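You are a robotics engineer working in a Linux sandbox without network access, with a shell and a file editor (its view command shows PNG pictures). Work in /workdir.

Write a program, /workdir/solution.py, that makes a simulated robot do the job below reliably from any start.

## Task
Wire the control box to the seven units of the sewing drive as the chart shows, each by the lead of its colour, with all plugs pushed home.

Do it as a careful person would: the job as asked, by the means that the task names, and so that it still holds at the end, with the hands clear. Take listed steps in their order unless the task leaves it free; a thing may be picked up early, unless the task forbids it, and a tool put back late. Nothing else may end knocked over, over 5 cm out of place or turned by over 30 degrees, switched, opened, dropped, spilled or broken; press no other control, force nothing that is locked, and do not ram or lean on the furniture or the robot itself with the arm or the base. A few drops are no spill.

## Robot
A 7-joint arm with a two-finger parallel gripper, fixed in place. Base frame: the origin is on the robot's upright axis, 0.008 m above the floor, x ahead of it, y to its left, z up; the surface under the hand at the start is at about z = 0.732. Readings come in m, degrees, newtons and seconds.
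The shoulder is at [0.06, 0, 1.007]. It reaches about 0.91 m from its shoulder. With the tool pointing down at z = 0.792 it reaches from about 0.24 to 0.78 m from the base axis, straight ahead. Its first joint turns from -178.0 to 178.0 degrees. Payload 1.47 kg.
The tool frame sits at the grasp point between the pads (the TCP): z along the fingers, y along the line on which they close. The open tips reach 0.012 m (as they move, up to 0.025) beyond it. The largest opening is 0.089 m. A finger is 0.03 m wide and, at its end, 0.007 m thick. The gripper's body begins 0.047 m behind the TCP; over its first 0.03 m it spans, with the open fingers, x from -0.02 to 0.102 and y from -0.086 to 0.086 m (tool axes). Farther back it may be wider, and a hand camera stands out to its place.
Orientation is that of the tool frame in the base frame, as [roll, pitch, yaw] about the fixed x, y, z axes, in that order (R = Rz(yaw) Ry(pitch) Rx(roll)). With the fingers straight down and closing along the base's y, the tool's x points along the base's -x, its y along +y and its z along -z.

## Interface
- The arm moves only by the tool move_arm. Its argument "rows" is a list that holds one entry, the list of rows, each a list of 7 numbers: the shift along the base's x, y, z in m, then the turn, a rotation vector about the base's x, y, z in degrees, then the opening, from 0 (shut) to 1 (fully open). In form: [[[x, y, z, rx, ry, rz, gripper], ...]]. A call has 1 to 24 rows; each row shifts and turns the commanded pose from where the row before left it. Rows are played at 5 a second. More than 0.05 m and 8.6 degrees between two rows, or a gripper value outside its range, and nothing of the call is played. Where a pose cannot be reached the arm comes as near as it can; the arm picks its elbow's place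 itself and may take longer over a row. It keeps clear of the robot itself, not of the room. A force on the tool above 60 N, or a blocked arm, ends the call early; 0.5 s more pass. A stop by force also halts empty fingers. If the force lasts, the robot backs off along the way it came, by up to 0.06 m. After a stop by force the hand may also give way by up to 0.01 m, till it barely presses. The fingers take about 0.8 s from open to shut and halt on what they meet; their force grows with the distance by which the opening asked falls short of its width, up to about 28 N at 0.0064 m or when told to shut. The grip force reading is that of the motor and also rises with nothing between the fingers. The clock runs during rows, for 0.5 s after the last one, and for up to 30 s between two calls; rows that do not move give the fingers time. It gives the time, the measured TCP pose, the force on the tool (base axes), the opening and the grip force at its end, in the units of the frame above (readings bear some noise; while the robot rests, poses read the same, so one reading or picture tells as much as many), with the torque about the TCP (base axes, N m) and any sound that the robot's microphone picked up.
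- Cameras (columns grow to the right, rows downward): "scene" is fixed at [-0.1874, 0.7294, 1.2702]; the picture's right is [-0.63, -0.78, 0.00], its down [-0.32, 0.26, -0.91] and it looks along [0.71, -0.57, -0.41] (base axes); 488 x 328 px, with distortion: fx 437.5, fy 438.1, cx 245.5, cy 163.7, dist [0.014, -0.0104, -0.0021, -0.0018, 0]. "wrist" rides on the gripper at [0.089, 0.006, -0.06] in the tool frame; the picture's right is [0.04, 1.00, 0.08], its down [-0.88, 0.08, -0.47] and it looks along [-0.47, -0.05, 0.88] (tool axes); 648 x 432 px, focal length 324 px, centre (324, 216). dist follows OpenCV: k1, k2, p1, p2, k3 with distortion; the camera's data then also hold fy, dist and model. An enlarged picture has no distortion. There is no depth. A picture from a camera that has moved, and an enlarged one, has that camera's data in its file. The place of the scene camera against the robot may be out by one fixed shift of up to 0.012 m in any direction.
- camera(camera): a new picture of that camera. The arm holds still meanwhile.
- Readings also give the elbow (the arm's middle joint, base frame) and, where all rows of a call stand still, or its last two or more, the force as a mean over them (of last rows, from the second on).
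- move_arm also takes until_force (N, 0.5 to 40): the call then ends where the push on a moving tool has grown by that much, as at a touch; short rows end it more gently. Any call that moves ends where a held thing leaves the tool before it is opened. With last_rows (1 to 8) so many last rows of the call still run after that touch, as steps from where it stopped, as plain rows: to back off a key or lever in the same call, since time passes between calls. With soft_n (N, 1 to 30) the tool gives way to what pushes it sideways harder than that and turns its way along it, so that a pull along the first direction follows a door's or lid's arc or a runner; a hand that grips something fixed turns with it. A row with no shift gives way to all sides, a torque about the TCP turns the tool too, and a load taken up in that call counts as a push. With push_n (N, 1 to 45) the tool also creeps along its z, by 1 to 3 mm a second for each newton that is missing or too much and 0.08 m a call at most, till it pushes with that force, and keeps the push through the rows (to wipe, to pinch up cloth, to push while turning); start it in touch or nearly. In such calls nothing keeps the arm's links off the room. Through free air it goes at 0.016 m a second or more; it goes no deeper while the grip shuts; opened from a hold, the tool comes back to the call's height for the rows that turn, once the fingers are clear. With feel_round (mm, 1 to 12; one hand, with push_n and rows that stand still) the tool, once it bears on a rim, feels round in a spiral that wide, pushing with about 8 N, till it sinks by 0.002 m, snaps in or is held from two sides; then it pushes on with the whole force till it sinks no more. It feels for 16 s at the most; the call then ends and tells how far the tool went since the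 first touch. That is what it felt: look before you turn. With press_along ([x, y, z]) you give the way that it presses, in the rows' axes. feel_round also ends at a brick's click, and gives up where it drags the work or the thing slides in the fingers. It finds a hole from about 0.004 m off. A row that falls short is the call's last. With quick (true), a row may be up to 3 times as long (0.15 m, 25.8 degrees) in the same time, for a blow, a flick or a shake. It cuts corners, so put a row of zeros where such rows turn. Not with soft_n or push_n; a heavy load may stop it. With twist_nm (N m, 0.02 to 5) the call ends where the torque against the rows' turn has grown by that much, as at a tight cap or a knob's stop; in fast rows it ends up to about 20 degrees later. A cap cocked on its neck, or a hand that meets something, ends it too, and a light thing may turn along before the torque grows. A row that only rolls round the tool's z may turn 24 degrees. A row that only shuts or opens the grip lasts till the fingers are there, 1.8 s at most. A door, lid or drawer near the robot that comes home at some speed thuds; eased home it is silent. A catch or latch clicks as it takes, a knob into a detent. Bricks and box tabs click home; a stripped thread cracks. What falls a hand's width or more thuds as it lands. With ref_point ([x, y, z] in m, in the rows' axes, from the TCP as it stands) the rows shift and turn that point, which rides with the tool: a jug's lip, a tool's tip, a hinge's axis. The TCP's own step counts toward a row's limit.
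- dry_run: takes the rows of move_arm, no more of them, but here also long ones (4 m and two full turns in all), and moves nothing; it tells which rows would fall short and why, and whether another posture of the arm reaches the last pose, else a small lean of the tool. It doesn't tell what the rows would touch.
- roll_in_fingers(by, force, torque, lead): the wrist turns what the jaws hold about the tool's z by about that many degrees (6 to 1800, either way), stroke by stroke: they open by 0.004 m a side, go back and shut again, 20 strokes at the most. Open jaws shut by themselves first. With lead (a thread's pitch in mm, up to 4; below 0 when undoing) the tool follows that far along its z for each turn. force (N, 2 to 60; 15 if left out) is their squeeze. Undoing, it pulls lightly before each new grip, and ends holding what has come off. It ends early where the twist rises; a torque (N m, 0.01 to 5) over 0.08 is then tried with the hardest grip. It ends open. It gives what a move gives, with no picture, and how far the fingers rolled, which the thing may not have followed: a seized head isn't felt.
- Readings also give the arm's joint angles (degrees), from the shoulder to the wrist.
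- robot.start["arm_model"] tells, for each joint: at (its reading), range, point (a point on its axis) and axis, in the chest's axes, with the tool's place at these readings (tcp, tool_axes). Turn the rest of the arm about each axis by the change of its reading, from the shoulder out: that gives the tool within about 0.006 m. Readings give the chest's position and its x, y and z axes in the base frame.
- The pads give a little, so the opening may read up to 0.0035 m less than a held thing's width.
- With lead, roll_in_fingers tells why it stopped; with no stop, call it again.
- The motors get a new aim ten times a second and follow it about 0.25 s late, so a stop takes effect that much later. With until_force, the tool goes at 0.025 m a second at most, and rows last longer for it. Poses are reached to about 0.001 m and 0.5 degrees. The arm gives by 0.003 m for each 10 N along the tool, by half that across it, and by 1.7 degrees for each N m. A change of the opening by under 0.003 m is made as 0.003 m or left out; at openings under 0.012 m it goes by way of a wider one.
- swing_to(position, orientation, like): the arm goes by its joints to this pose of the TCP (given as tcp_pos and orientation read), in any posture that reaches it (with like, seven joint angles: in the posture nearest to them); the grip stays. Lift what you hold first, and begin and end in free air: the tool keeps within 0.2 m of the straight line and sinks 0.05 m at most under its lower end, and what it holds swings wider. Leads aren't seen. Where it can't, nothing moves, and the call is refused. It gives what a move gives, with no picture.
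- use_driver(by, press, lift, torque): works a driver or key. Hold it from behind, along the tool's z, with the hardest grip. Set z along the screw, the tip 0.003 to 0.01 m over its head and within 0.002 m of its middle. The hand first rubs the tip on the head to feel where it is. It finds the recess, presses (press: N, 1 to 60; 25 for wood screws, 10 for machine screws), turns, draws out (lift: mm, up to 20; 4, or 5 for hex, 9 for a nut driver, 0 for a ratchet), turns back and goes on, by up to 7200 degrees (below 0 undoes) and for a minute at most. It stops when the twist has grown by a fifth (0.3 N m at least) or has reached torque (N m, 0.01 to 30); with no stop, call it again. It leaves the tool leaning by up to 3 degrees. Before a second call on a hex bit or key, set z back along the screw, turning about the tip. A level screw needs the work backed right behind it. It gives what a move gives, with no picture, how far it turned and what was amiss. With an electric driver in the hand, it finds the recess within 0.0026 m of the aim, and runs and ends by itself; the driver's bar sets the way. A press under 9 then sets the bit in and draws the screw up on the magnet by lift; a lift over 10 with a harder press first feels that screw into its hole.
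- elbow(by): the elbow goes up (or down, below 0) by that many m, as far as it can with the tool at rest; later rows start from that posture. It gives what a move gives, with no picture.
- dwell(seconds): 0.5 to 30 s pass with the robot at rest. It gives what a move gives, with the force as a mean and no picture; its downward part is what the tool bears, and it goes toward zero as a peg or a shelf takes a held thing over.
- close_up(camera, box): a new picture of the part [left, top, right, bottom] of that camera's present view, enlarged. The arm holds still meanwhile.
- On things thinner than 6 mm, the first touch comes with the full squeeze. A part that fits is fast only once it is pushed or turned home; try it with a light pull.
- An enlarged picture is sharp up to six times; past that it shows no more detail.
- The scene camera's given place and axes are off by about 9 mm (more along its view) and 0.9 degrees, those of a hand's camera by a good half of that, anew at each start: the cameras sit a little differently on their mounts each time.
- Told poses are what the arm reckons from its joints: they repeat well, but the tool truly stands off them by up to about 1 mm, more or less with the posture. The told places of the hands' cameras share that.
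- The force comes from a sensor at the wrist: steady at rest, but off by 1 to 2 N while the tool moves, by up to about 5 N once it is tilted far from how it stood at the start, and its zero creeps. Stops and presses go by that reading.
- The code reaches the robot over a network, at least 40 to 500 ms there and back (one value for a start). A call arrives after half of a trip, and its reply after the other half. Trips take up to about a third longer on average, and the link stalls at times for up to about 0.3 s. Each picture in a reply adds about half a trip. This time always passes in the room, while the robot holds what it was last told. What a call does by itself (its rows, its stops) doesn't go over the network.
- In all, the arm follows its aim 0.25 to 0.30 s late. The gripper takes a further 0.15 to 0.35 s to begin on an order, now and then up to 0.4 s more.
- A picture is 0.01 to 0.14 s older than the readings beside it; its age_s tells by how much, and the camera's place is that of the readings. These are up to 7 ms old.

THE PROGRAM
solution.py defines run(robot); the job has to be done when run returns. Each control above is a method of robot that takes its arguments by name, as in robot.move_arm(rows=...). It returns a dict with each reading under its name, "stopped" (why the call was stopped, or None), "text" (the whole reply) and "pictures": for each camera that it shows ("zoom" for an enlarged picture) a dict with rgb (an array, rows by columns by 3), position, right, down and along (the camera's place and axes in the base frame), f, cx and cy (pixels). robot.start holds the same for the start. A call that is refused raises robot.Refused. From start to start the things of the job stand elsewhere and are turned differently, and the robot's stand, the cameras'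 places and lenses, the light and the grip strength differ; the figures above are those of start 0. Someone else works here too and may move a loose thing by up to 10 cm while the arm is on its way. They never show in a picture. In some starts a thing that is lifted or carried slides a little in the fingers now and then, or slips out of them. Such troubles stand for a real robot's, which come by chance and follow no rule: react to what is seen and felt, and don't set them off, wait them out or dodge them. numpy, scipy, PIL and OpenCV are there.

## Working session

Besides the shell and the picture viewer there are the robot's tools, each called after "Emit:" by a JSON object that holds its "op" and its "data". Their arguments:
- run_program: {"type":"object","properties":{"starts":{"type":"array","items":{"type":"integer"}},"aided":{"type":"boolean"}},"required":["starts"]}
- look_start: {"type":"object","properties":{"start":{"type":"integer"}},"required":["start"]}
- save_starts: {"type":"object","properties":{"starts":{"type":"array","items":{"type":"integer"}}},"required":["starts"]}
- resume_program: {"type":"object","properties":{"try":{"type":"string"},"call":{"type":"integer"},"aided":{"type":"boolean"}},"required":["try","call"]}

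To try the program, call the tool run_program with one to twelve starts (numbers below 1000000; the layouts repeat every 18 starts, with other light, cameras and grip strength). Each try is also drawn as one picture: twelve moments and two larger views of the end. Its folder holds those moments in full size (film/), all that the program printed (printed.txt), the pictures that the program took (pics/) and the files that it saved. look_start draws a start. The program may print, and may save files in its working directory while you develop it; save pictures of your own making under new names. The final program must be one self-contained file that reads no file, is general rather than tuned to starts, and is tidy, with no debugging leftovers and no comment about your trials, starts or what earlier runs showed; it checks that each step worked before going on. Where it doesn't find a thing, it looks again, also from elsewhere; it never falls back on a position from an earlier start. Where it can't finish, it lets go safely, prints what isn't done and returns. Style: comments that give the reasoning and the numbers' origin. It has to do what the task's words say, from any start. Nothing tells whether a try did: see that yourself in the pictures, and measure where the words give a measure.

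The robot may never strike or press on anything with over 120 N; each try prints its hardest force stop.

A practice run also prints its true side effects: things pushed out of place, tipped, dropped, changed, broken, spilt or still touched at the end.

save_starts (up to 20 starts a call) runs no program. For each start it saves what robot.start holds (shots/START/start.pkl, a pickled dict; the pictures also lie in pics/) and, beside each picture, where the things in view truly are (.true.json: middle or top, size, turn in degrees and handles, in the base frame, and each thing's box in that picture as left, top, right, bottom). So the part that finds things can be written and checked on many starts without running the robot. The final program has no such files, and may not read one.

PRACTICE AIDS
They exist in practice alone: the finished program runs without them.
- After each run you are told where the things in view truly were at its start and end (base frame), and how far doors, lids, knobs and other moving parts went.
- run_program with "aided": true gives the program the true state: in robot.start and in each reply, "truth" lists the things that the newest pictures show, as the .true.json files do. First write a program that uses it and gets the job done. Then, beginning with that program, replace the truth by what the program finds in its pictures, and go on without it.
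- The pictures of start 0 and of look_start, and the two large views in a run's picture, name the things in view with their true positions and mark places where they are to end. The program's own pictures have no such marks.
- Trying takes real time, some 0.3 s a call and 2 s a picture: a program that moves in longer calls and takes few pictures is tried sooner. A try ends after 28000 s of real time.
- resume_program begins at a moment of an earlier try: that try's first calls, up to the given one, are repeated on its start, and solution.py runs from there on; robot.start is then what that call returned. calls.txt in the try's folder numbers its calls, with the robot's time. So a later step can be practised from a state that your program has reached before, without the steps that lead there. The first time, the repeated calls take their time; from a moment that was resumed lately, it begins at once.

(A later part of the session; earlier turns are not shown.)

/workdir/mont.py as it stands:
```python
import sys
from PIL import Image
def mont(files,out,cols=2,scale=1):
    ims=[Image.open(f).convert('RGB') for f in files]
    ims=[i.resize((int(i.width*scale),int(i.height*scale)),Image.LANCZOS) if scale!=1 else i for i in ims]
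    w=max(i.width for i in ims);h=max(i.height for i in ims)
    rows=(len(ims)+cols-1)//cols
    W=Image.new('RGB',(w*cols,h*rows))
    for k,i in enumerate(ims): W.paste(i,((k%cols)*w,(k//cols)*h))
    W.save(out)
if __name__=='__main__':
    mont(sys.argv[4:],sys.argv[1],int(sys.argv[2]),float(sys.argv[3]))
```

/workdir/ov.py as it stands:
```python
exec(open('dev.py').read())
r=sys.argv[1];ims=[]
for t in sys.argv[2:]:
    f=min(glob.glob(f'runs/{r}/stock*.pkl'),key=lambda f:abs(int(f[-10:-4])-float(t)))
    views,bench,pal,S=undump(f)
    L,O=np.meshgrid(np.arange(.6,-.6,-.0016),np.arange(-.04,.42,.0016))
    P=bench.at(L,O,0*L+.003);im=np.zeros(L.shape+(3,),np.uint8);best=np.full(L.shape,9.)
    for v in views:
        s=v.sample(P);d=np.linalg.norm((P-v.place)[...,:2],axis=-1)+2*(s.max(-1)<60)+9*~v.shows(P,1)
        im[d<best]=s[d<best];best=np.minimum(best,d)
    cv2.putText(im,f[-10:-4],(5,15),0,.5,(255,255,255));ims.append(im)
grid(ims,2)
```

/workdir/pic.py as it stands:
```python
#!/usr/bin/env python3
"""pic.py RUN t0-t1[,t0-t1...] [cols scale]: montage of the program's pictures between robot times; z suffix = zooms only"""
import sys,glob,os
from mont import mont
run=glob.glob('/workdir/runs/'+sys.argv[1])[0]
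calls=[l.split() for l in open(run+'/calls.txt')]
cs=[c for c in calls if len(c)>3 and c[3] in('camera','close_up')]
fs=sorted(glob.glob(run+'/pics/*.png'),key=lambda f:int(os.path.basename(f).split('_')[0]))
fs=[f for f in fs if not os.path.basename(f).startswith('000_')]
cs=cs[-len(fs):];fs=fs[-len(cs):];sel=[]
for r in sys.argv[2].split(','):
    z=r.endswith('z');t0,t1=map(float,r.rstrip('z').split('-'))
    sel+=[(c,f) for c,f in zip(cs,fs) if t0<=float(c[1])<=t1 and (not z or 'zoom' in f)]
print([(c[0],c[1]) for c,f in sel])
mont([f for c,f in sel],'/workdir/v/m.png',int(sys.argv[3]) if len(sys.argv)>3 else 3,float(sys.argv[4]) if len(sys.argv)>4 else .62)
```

View /workdir/v/m1.png

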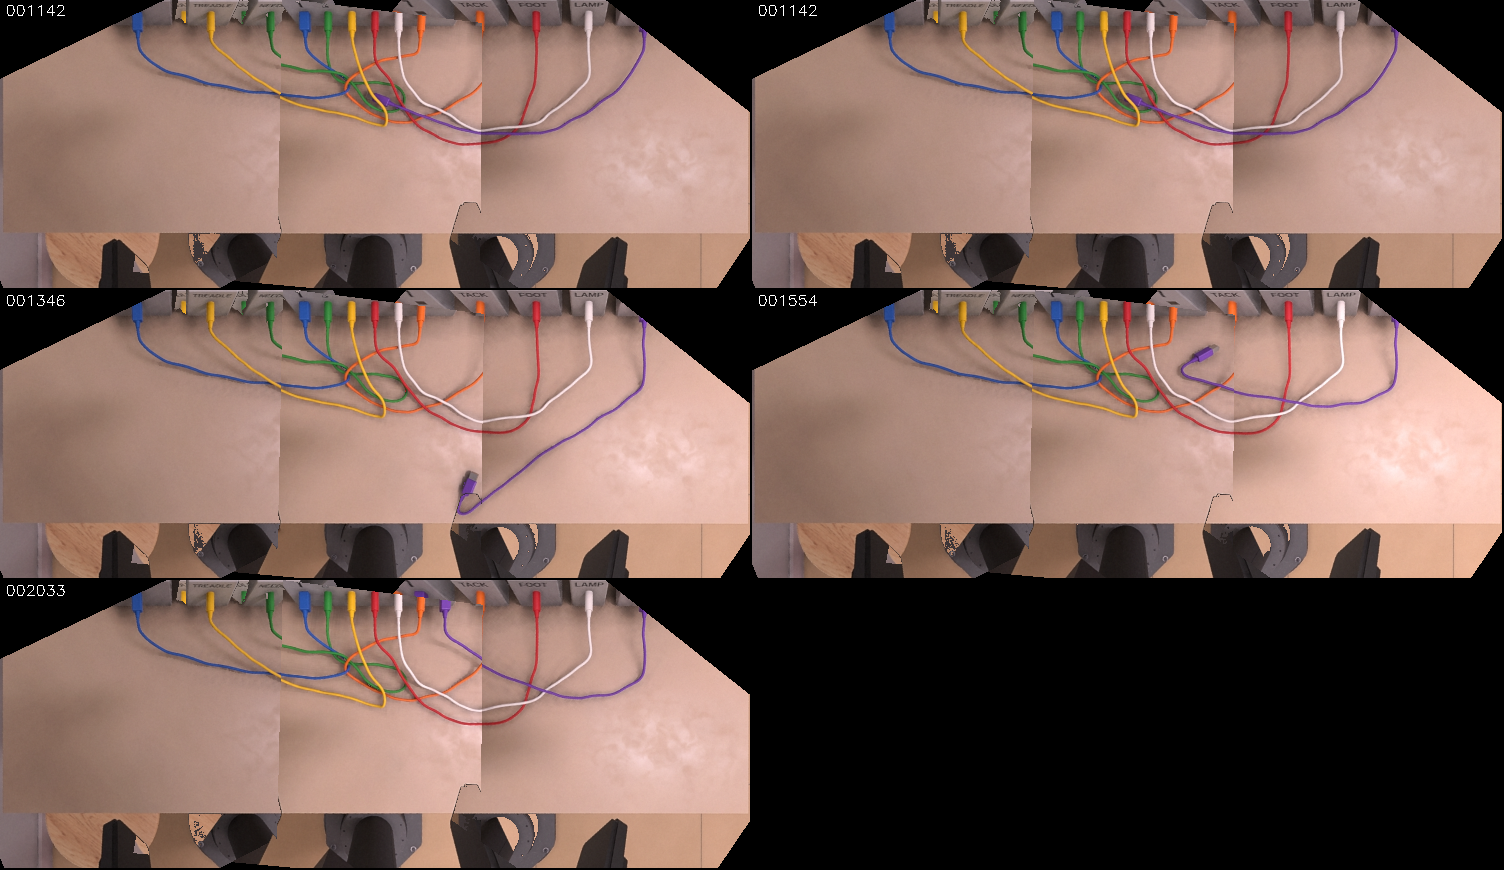

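```bash
cd /workdir && python3 ov.py 045_start114 807 880 954 1018; cp v/m.png v/m1.png; python3 pic.py 045_start114 1018-1346z 4 0.55; ./lg 045_start114 170 | awk '/=====/{p=($2>1000 && $2<1340)} p' | grep -v "^seated"
```

```text
[('719', '1026.8'), ('737', '1052.5'), ('751', '1085.0'), ('783', '1145.7'), ('796', '1173.8'), ('797', '1174.2'), ('810', '1194.8'), ('828', '1221.0'), ('846', '1246.0'), ('859', '1265.0'), ('882', '1309.3'), ('895', '1336.3')]
===== 1018.5 port 7 purple
close purple [([0.0325, 0.1735, 0.006], 118, 1.0, 0)]
plan 7 False (7, 0, 70) 0
spread 0.0024
spread 0.003
take 7 0 0.0 height 0.0031 width 0 wanted 0.0138
close purple [([0.0308, 0.1685, 0.006], 118, 1.0, 0)]
by body 46.0 11 0.014 [-0.0312, 0.216, 0.006] 20.0 0.0199
take 0 0 0.0 height 0.001 width 0.014 wanted 0.0138
HELD FAST 0.0144
close purple [([0.0185, 0.177, 0.006], 121, 0.95, 0)]
plan 7 False (7, 0, 63) 0
take 7 0 0.0 height 0.002 width 0.014 wanted 0.0138
plug in port 7 purple [0.02, 0.0, 0.0259] 7 0.0
CARRY HIGH 0.014 [-0.8, 3.5, -0.4]
CARRY FAILED 0.014 stopped in row 5: the force on the tool changed by as much as was asked; the commanded pose now lies on the row's line, as far along as the tool got
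SNAG [0.1, 1.9, -0.8]
===== 1141.5 port 7 purple
close purple [([-0.0105, 0.1199, 0.006], 68, 0.78, 0)]
by cord [-0.2857, 0.1668, 0.0022] [-0.0377, -0.0466, 0.0] [-0.0597, 0.1391, 0.006] 11.4135 0.0052 0.0156
take 0 0 0.0 height 0.0004 width 0.0036 wanted 0.0075
close purple []
close purple []
close purple [([-0.0301, 0.1203, 0.006], 65, 1.0, 0)]
plan 7 False (7, 0, 218) 1
spread 0.0065
spread 0.0069
take 7 0 0.0 height 0.0067 width 0 wanted 0.0138
close purple [([-0.0298, 0.1194, 0.006], 59, 1.0, 0)]
by body 208.0 188 0.008 [-0.0226, 0.2016, 0.006] 40.0 0.0227
spread 0.008
spread 0.0079
take 0 0 0.0045 height 0.0116 width 0 wanted 0.0138
close purple [([-0.0277, 0.1209, 0.006], 59, 1.0, 0)]
plan 7 False (7, 0, 238) 0
by body 203 203 0.0 [-0.0218, 0.2031, 0.006] 40.0 0.0226
spread 0.0078
take 0 0 0.0045 height 0.0116 width 0 wanted 0.0138
close purple [([-0.0277, 0.116, 0.006], 61, 1.0, 0)]
plan 7 False (7, 0, 253) 0
by cord [-0.2715, 0.1715, 0.0022] [-0.179, -0.0189, 0.0] [-0.1965, 0.1655, 0.006] 2.9989 0.008 0.0138
spread 0.004
spread 0.0041
take 0 0 0.0 height 0.004 width 0.002 wanted 0.0075
close purple [([-0.1996, 0.2014, 0.006], 78, 0.8, 90)]
by body 94.0 54 -0.016 [-0.1458, 0.2881, 0.006] -160.0 0.1681
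take 0 0 0.0045 height 0.0046 width 0.014 wanted 0.0112
close purple [([-0.1468, 0.2733, 0.006], -22, 1.0, 0)]
```

View /workdir/v/m1.png

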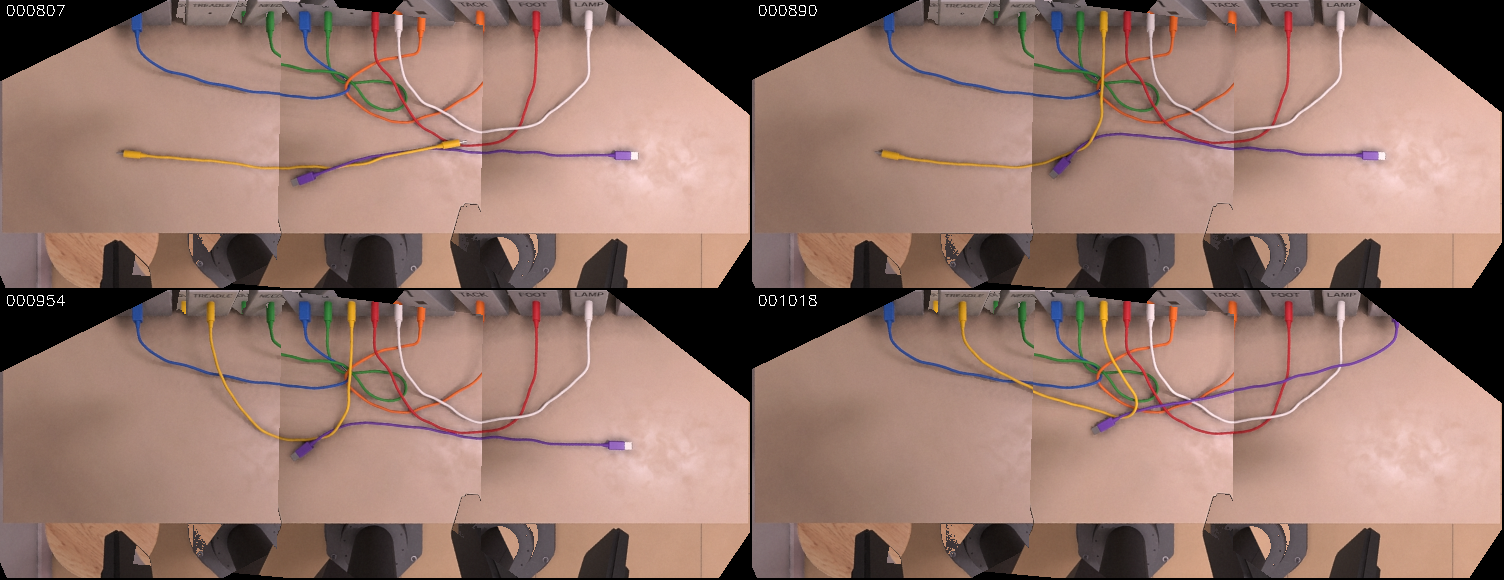

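View /workdir/v/m.png

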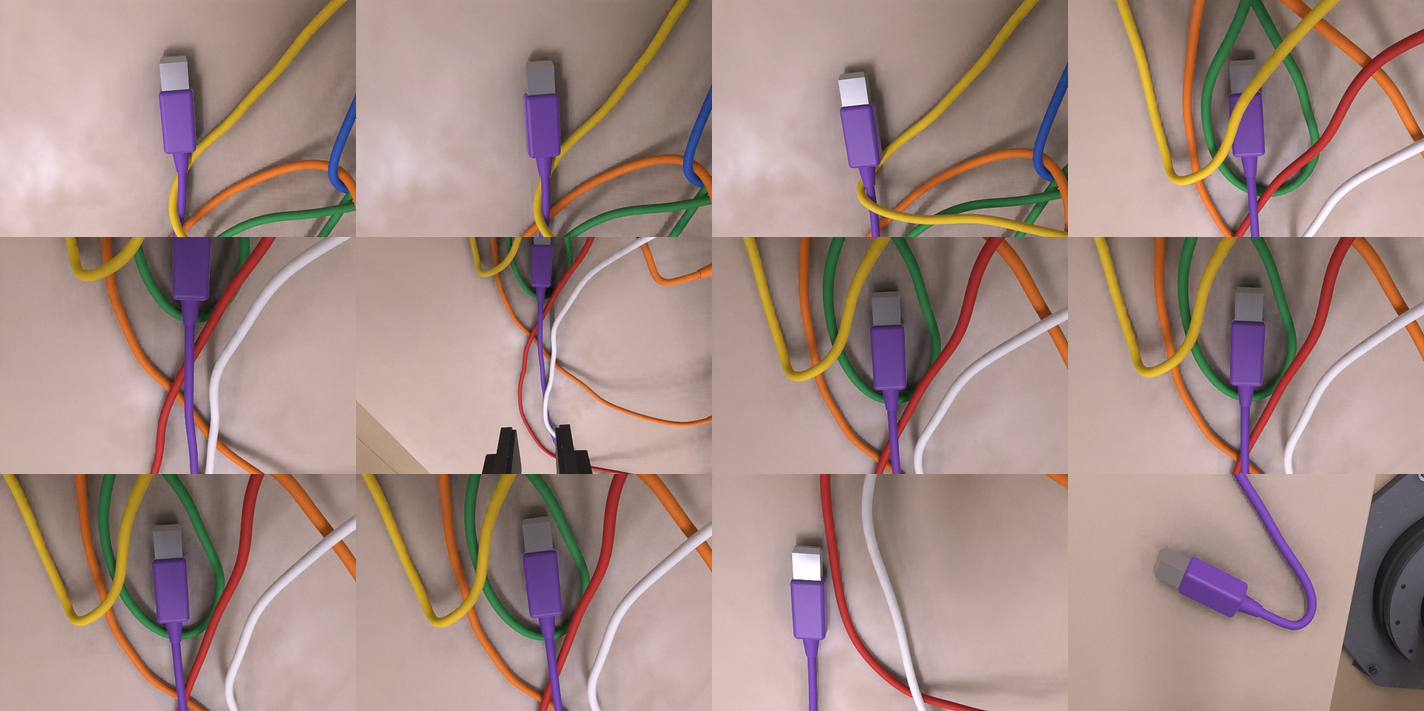

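```bash
cd /workdir && ls && wc -l src/*.py && cp -r src src_v9 && cat src/a_head.py src/b_arm.py
```

```text
ba0.py
build.sh
cal0.npy
data
dev.py
e1.py
e2.py
e3.py
e4.py
e5.py
e6.py
e7.py
e8.py
e9.py
ed.py
edge_tail.py
ev.py
fin
kin.py
lg
miss.py
mk.sh
mont.py
ov.py
pic.py
pics
ports.py
prof.py
resume.txt
resume_body.py
resume_tail.py
rp.py
runs
shots
snapf.py
snapf2.py
solution.py
sq
src
src_v1
src_v2
src_v3
src_v4
src_v5
src_v6
src_v7
src_v8
st.py
start0
t1.py
t10.py
t11.py
t12.py
t13.py
t14.py
t15.py
t16.py
t17.py
t18.py
t19.py
t2.py
t20.py
t21.py
t22.py
t23.py
t24.py
t25.py
t26.py
t3.py
t30.py
t31.py
t32.py
t4.py
t40.py
t41.py
t42.py
t43.py
t5.py
t50.py
t51.py
t52.py
t53.py
t54.py
t55.py
t6.py
t7.py
t8.py
t9.py
t_rough.py
tk.py
util.py
v
xlib.py
    91 src/a_head.py
   196 src/b_arm.py
   121 src/c_marks.py
   262 src/d_survey.py
   244 src/e_leads.py
    87 src/f_grasp.py
   109 src/f_hold.py
   350 src/g_hand.py
   443 src/h_job.py
    16 src/z_dev.py
  1919 total
import cv2
import numpy as np
from scipy import ndimage
from scipy.optimize import least_squares, linear_sum_assignment
from scipy.sparse.csgraph import dijkstra
from scipy.spatial.transform import Rotation

UP = np.array([0.0, 0.0, 1.0])
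UPRIGHT = np.zeros(3)


def unit(v):
    return np.asarray(v, float) / np.linalg.norm(v)


def heading(degrees):
    """The level unit vector with this bearing from the base's x, or one for each of many."""
    angle = np.radians(degrees)
    return np.stack([np.cos(angle), np.sin(angle), 0 * angle], -1)


def bearing(v):
    return np.degrees(np.arctan2(v[..., 1], v[..., 0]))


def wrap(degrees):
    return (degrees + 180.0) % 360.0 - 180.0


def turn(axis, degrees):
    return Rotation.from_rotvec(np.asarray(axis, float) * degrees, degrees=True).as_matrix()


def hand_axes(side, lean=UPRIGHT):
    """Tool axes with the camera's side (tool x) at this bearing and the fingers down, but for a lean.

    The lean is a rotation vector in degrees, in axes that are turned to that bearing.
    """
    return turn(UP, side) @ turn(lean, 1.0) @ np.diag([1.0, -1.0, -1.0])


def leaning(pitch, roll=0.0):
    """The lean that points the fingers toward the camera's side by `pitch`, then to the left of that by `roll`."""
    return Rotation.from_euler("yx", [-pitch, roll], degrees=True).as_rotvec(degrees=True)


def disc(radius):
    size = 2 * int(round(radius)) + 1
    return cv2.getStructuringElement(cv2.MORPH_ELLIPSE, (size, size))


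class View:
    """A picture with its pinhole camera. Pixel centres lie at half numbers."""

    def __init__(self, picture, fix=None):
        self.rgb = picture["rgb"]
        self.f, self.centre = picture["f"], np.array([picture["cx"], picture["cy"]])
        self.size = np.array(self.rgb.shape[1::-1])
        self.told_place = np.array(picture["position"], float)
        told = np.stack([picture[k] for k in ("right", "down", "along")], 1)
        self.told_axes = Rotation.from_matrix(told).as_matrix()
        self.correct(np.zeros(6) if fix is None else fix)

    def correct(self, fix):
        """Apply the mount's error: a shift and a rotation vector in the camera's own axes."""
        self.place = self.told_place + self.told_axes @ fix[:3]
        self.axes = self.told_axes @ Rotation.from_rotvec(fix[3:]).as_matrix()
        return self

    def pixel(self, points):
        local = (np.asarray(points) - self.place) @ self.axes
        return self.centre + self.f * local[..., :2] / np.maximum(local[..., 2:], 1e-3)

    def shows(self, points, margin=0):
        px = self.pixel(points)
        return np.all((px >= margin) & (px <= self.size - margin), axis=-1)

    def ray(self, pixels):
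        flat = (np.asarray(pixels, float) - self.centre) / self.f
        rays = np.concatenate([flat, np.ones_like(flat[..., :1])], -1) @ self.axes.T
        return rays / np.linalg.norm(rays, axis=-1, keepdims=True)

    def on_plane(self, pixels, point, normal=UP):
        rays = self.ray(pixels)
        return self.place + rays * (((point - self.place) @ normal) / (rays @ normal))[..., None]

    def sample(self, points, image=None):
        """The picture (or an image of its size) at a two-dimensional array of points."""
        px = (self.pixel(points) - 0.5).astype(np.float32)
        image = self.rgb if image is None else image
        return cv2.remap(image, px[..., 0], px[..., 1], cv2.INTER_LINEAR, borderMode=cv2.BORDER_REPLICATE)

FULL_OPENING = 0.0888


class Caught(Exception):
    """A move through what should be free air met something. Its arguments are the pose at which it began."""


class Arm:
    """Moves the tool to absolute poses and takes pictures with the hand's camera.

    A pose is a place, the bearing of the camera's side of the hand, and a lean (see hand_axes).
    The wrist's last joint reads about the place's bearing less that side, so keeping the two
    within half a turn of each other keeps the joint in its range.
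    """

    def __init__(self, robot):
        self.robot, self.reading = robot, robot.start
        self.aim, self.aim_axes = self.place, self.axes
        self.rests, self.tare = 3, np.zeros(3)
        self.heard, self.popped = "", False   # a plug snaps as it goes home, and pops as it comes out again
        self.opening, self.engaged = FULL_OPENING, False
        self.side = bearing(self.axes[:, 0]) % 360.0 - (360.0 if self.reading["joint angles"][6] > 0 else 0.0)
        self.lean = UPRIGHT
        self.fix = np.zeros(6)
        self.first_view = View(robot.start["pictures"]["wrist"])
        self.told_mount = self.axes.T @ (self.first_view.told_place - self.place), self.axes.T @ self.first_view.told_axes
        model = robot.start["arm_model"]
        _, shoulder, _, elbow, wrist = np.array(model["point"][:5])
        self.shoulder = shoulder + robot.start["chest position"]
        self.span = np.linalg.norm(elbow - shoulder) + np.linalg.norm(wrist - elbow)
        hand = np.array(model["tool_axes"]) @ (model["tcp"] - wrist)
        self.hand_aside, self.hand_length = np.hypot(*hand[:2]), hand[2]

    @property
    def place(self):
        return np.array(self.reading["tcp_pos"], float)

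    @property
    def axes(self):
        return Rotation.from_euler("xyz", self.reading["orientation"], degrees=True).as_matrix()

    @property
    def force(self):
        return np.array(self.reading.get("mean force", self.reading["contact_force"]), float) - self.tare

    @property
    def width(self):
        return self.reading["grip_width"]

    @property
    def mount(self):
        """The camera's place and axes in the tool frame."""
        place, axes = self.told_mount
        return place + axes @ self.fix[:3], axes @ Rotation.from_rotvec(self.fix[3:]).as_matrix()

    def spare_reach(self, place, axes):
        """How far the arm is from fully stretched at this pose. The wrist's crank can point at the shoulder."""
        x, y, z = axes.T @ (place - self.shoulder)
        return self.span - np.hypot(np.hypot(x, y) - self.hand_aside, z - self.hand_length)

    def within_reach(self, place, axes, spare=0.005):
        """The place, drawn toward the base as far as need be."""
        while self.spare_reach(place, axes) < spare:
            place = place - heading(bearing(place)) * 0.005
        return place

    def play(self, rows, **options):
        grip = min(1.0, self.opening / FULL_OPENING)
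        self.reading = self.robot.move_arm(rows=[[[*map(float, row), grip] for row in rows]], **options)
        self.heard += str(self.reading.get("heard") or "")
        self.popped |= "pop" in self.heard
        trace("mv", self.reading, options)  # DEV
        return self.reading

    def move(self, place, side=None, lean=None, opening=None, step=0.04, **options):
        """Go there in a straight line. Returns whether it got there without being stopped."""
        place = np.array(place, float)
        side = self.side if side is None else bearing(place) + wrap(side - bearing(place))
        lean = self.lean if lean is None else np.array(lean, float)
        self.opening = self.opening if opening is None else opening
        swing = abs(side - self.side) + np.linalg.norm(lean - self.lean)
        count = int(max(1, np.ceil(np.linalg.norm(place - self.aim) / step), np.ceil(swing / 7.0)))
        poses = np.linspace([*self.aim, self.side, *self.lean], [*place, side, *lean], count + 1)[1:]
        before, force, free = (self.aim, self.side, self.lean), self.force, not (options or self.engaged)
        for first in range(0, count, 22):
            part = poses[first:first + 22]
            start, rows = np.array([*self.aim, self.side, *self.lean]), []
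            for pose in part:
                swing = Rotation.from_matrix(hand_axes(pose[3], pose[4:]) @ self.aim_axes.T).as_rotvec(degrees=True)
                swing *= 8.5 / max(8.5, np.linalg.norm(swing))   # the most that a row may turn
                rows.append([*(pose[:3] - self.aim), *swing])
                self.aim, self.aim_axes, self.side, self.lean = pose[:3], turn(swing, 1.0) @ self.aim_axes, pose[3], pose[4:]
            self.play(rows + [[0] * 6], **options)
            short = self.reading["stopped"] or any("out of reach" in key for key in self.reading)
            if short:
                self.note_stop(start, part[-1])
            # Tilting the hand changes the force reading by 5 N at most.
            if free and (min(np.linalg.norm(self.force - force), np.linalg.norm(self.force)) > 6 or "force" in str(short)):
                raise Caught(*before)
            if short:
                return False
        if np.linalg.norm(self.force) < 2.0 and not self.engaged:
            # At rest in free air the tool stands at its aim but for a scatter of half a millimetre.
            self.rests = min(self.rests + 1, 5) if np.linalg.norm(self.place - self.aim) < 0.003 else 1
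            self.aim = self.aim + (self.place - self.aim) / self.rests
            error = Rotation.from_matrix(self.axes @ self.aim_axes.T).as_rotvec()
            self.aim_axes = Rotation.from_rotvec(error / self.rests).as_matrix() @ self.aim_axes
        return True

    def note_stop(self, start, end):
        """After a stop the robot's aim lies on the line of the rows, as far along as the tool got."""
        line = end - start
        share = np.clip((self.place - start[:3]) @ line[:3] / max(line[:3] @ line[:3], 1e-9), 0.0, 1.0)
        pose = start + share * line
        self.aim, self.side, self.lean, self.rests = pose[:3], pose[3], pose[4:], 0
        if np.abs(line[3:]).max() > 0.5 or np.linalg.norm(self.aim - self.place) > 0.005:
            self.note_pose()

    def note_pose(self):
        """Take the tool's pose as the aim, after a move that the robot has cut short or steered by itself."""
        self.aim, self.aim_axes, self.rests = self.place, self.axes, 0
        self.side += wrap(bearing((self.axes @ hand_axes(0, self.lean).T)[:, 0]) - self.side)
        self.lean = Rotation.from_matrix(turn(UP, -self.side) @ self.axes @ hand_axes(0)).as_rotvec(degrees=True)

    def shift(self, by, **options):
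        return self.move(self.aim + by, **options)

    def grip(self, opening):
        self.opening = opening
        self.play([[0] * 6] * 2)

    def zero_force(self):
        self.tare = self.tare + self.force

    def ease(self):
        """Give way till the hand bears on nothing. Arm and grip yield about 0.4 mm for each newton."""
        for _ in range(4):
            if np.linalg.norm(self.force) < 2.0:
                break
            self.play([[*(self.force * 0.00033), 0, 0, 0], [0] * 6])
        self.aim, self.rests = self.place, 0

    def relax(self):
        """Bring the elbow back over the shoulder. It wanders sideways in long moves, toward the joints' limits."""
        joints, round_base = self.reading["joint angles"], bearing(self.aim)
        if abs(joints[2]) > 30 or abs(joints[4]) > 60:
            try:
                self.reading = self.robot.swing_to(
                    position=self.aim.tolist(), orientation=Rotation.from_matrix(self.aim_axes).as_euler("xyz", degrees=True).tolist(),
                    like=[round_base, 0, 0, joints[3], 0, 60, round_base - self.side])
                trace("swing", self.reading)  # DEV
            except self.robot.Refused:
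                self.reading = self.robot.elbow(by=0.2)
                trace("elbow", self.reading)  # DEV
            self.play([[0] * 6])

    def travel(self, place, side=None, lean=None, opening=None):
        """A long move through free air, with nothing in the hand."""
        for _ in range(2):
            arrived = self.move(place, side, lean, opening)
            self.relax()
            self.zero_force()
            if arrived:
                break
        return arrived

    def aim_camera(self, target, distance, twist, pitch=None):
        """Look at a point from that distance, with the wrist turned by `twist` from the arm's own plane.

        With a pitch, the hand leans in that plane till the camera looks that far forward of straight down.
        A sideways lean would swing the elbow out, where the told poses are several times less exact.
        """
        offset, axes = self.mount
        sight = axes @ unit((0, -0.1, 1))   # a little over the picture's middle, away from the fingers
        level = hand_axes(twist) @ sight
        tilt = 0.0 if pitch is None else pitch - np.degrees(np.arctan2(level[0], -level[2]))
        place, lean = target, heading(-90 - twist) * tilt
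        for _ in range(4):
            side = bearing(place) + twist
            place = target - hand_axes(side, lean) @ (offset + sight * distance)
        return self.travel(place, side, lean)

    def look(self, target=None, zoom=1.0):
        """A picture, whole or enlarged about a point."""
        if target is None:
            r = self.robot.camera(camera="wrist"); log("truth", [(t["name"][0], t["centre"], t["yaw"]) for t in r.get("truth", []) if t["name"] in ("blue plug", "purple plug")]); return View(r["pictures"]["wrist"], self.fix)  # DEV
            return View(self.robot.camera(camera="wrist")["pictures"]["wrist"], self.fix)
        offset, axes = self.mount
        local = (self.axes @ axes).T @ (target - self.place - self.axes @ offset)
        whole = self.first_view
        size = np.round(whole.size / zoom / (3, 2)) * (3, 2)
        corner = np.clip(np.round(whole.centre + whole.f * local[:2] / local[2] - size / 2), 0, whole.size - size)
        box = [int(x) for x in (*corner, *(corner + size))]
        return View(self.robot.close_up(camera="wrist", box=box)["pictures"]["zoom"], self.fix)
```

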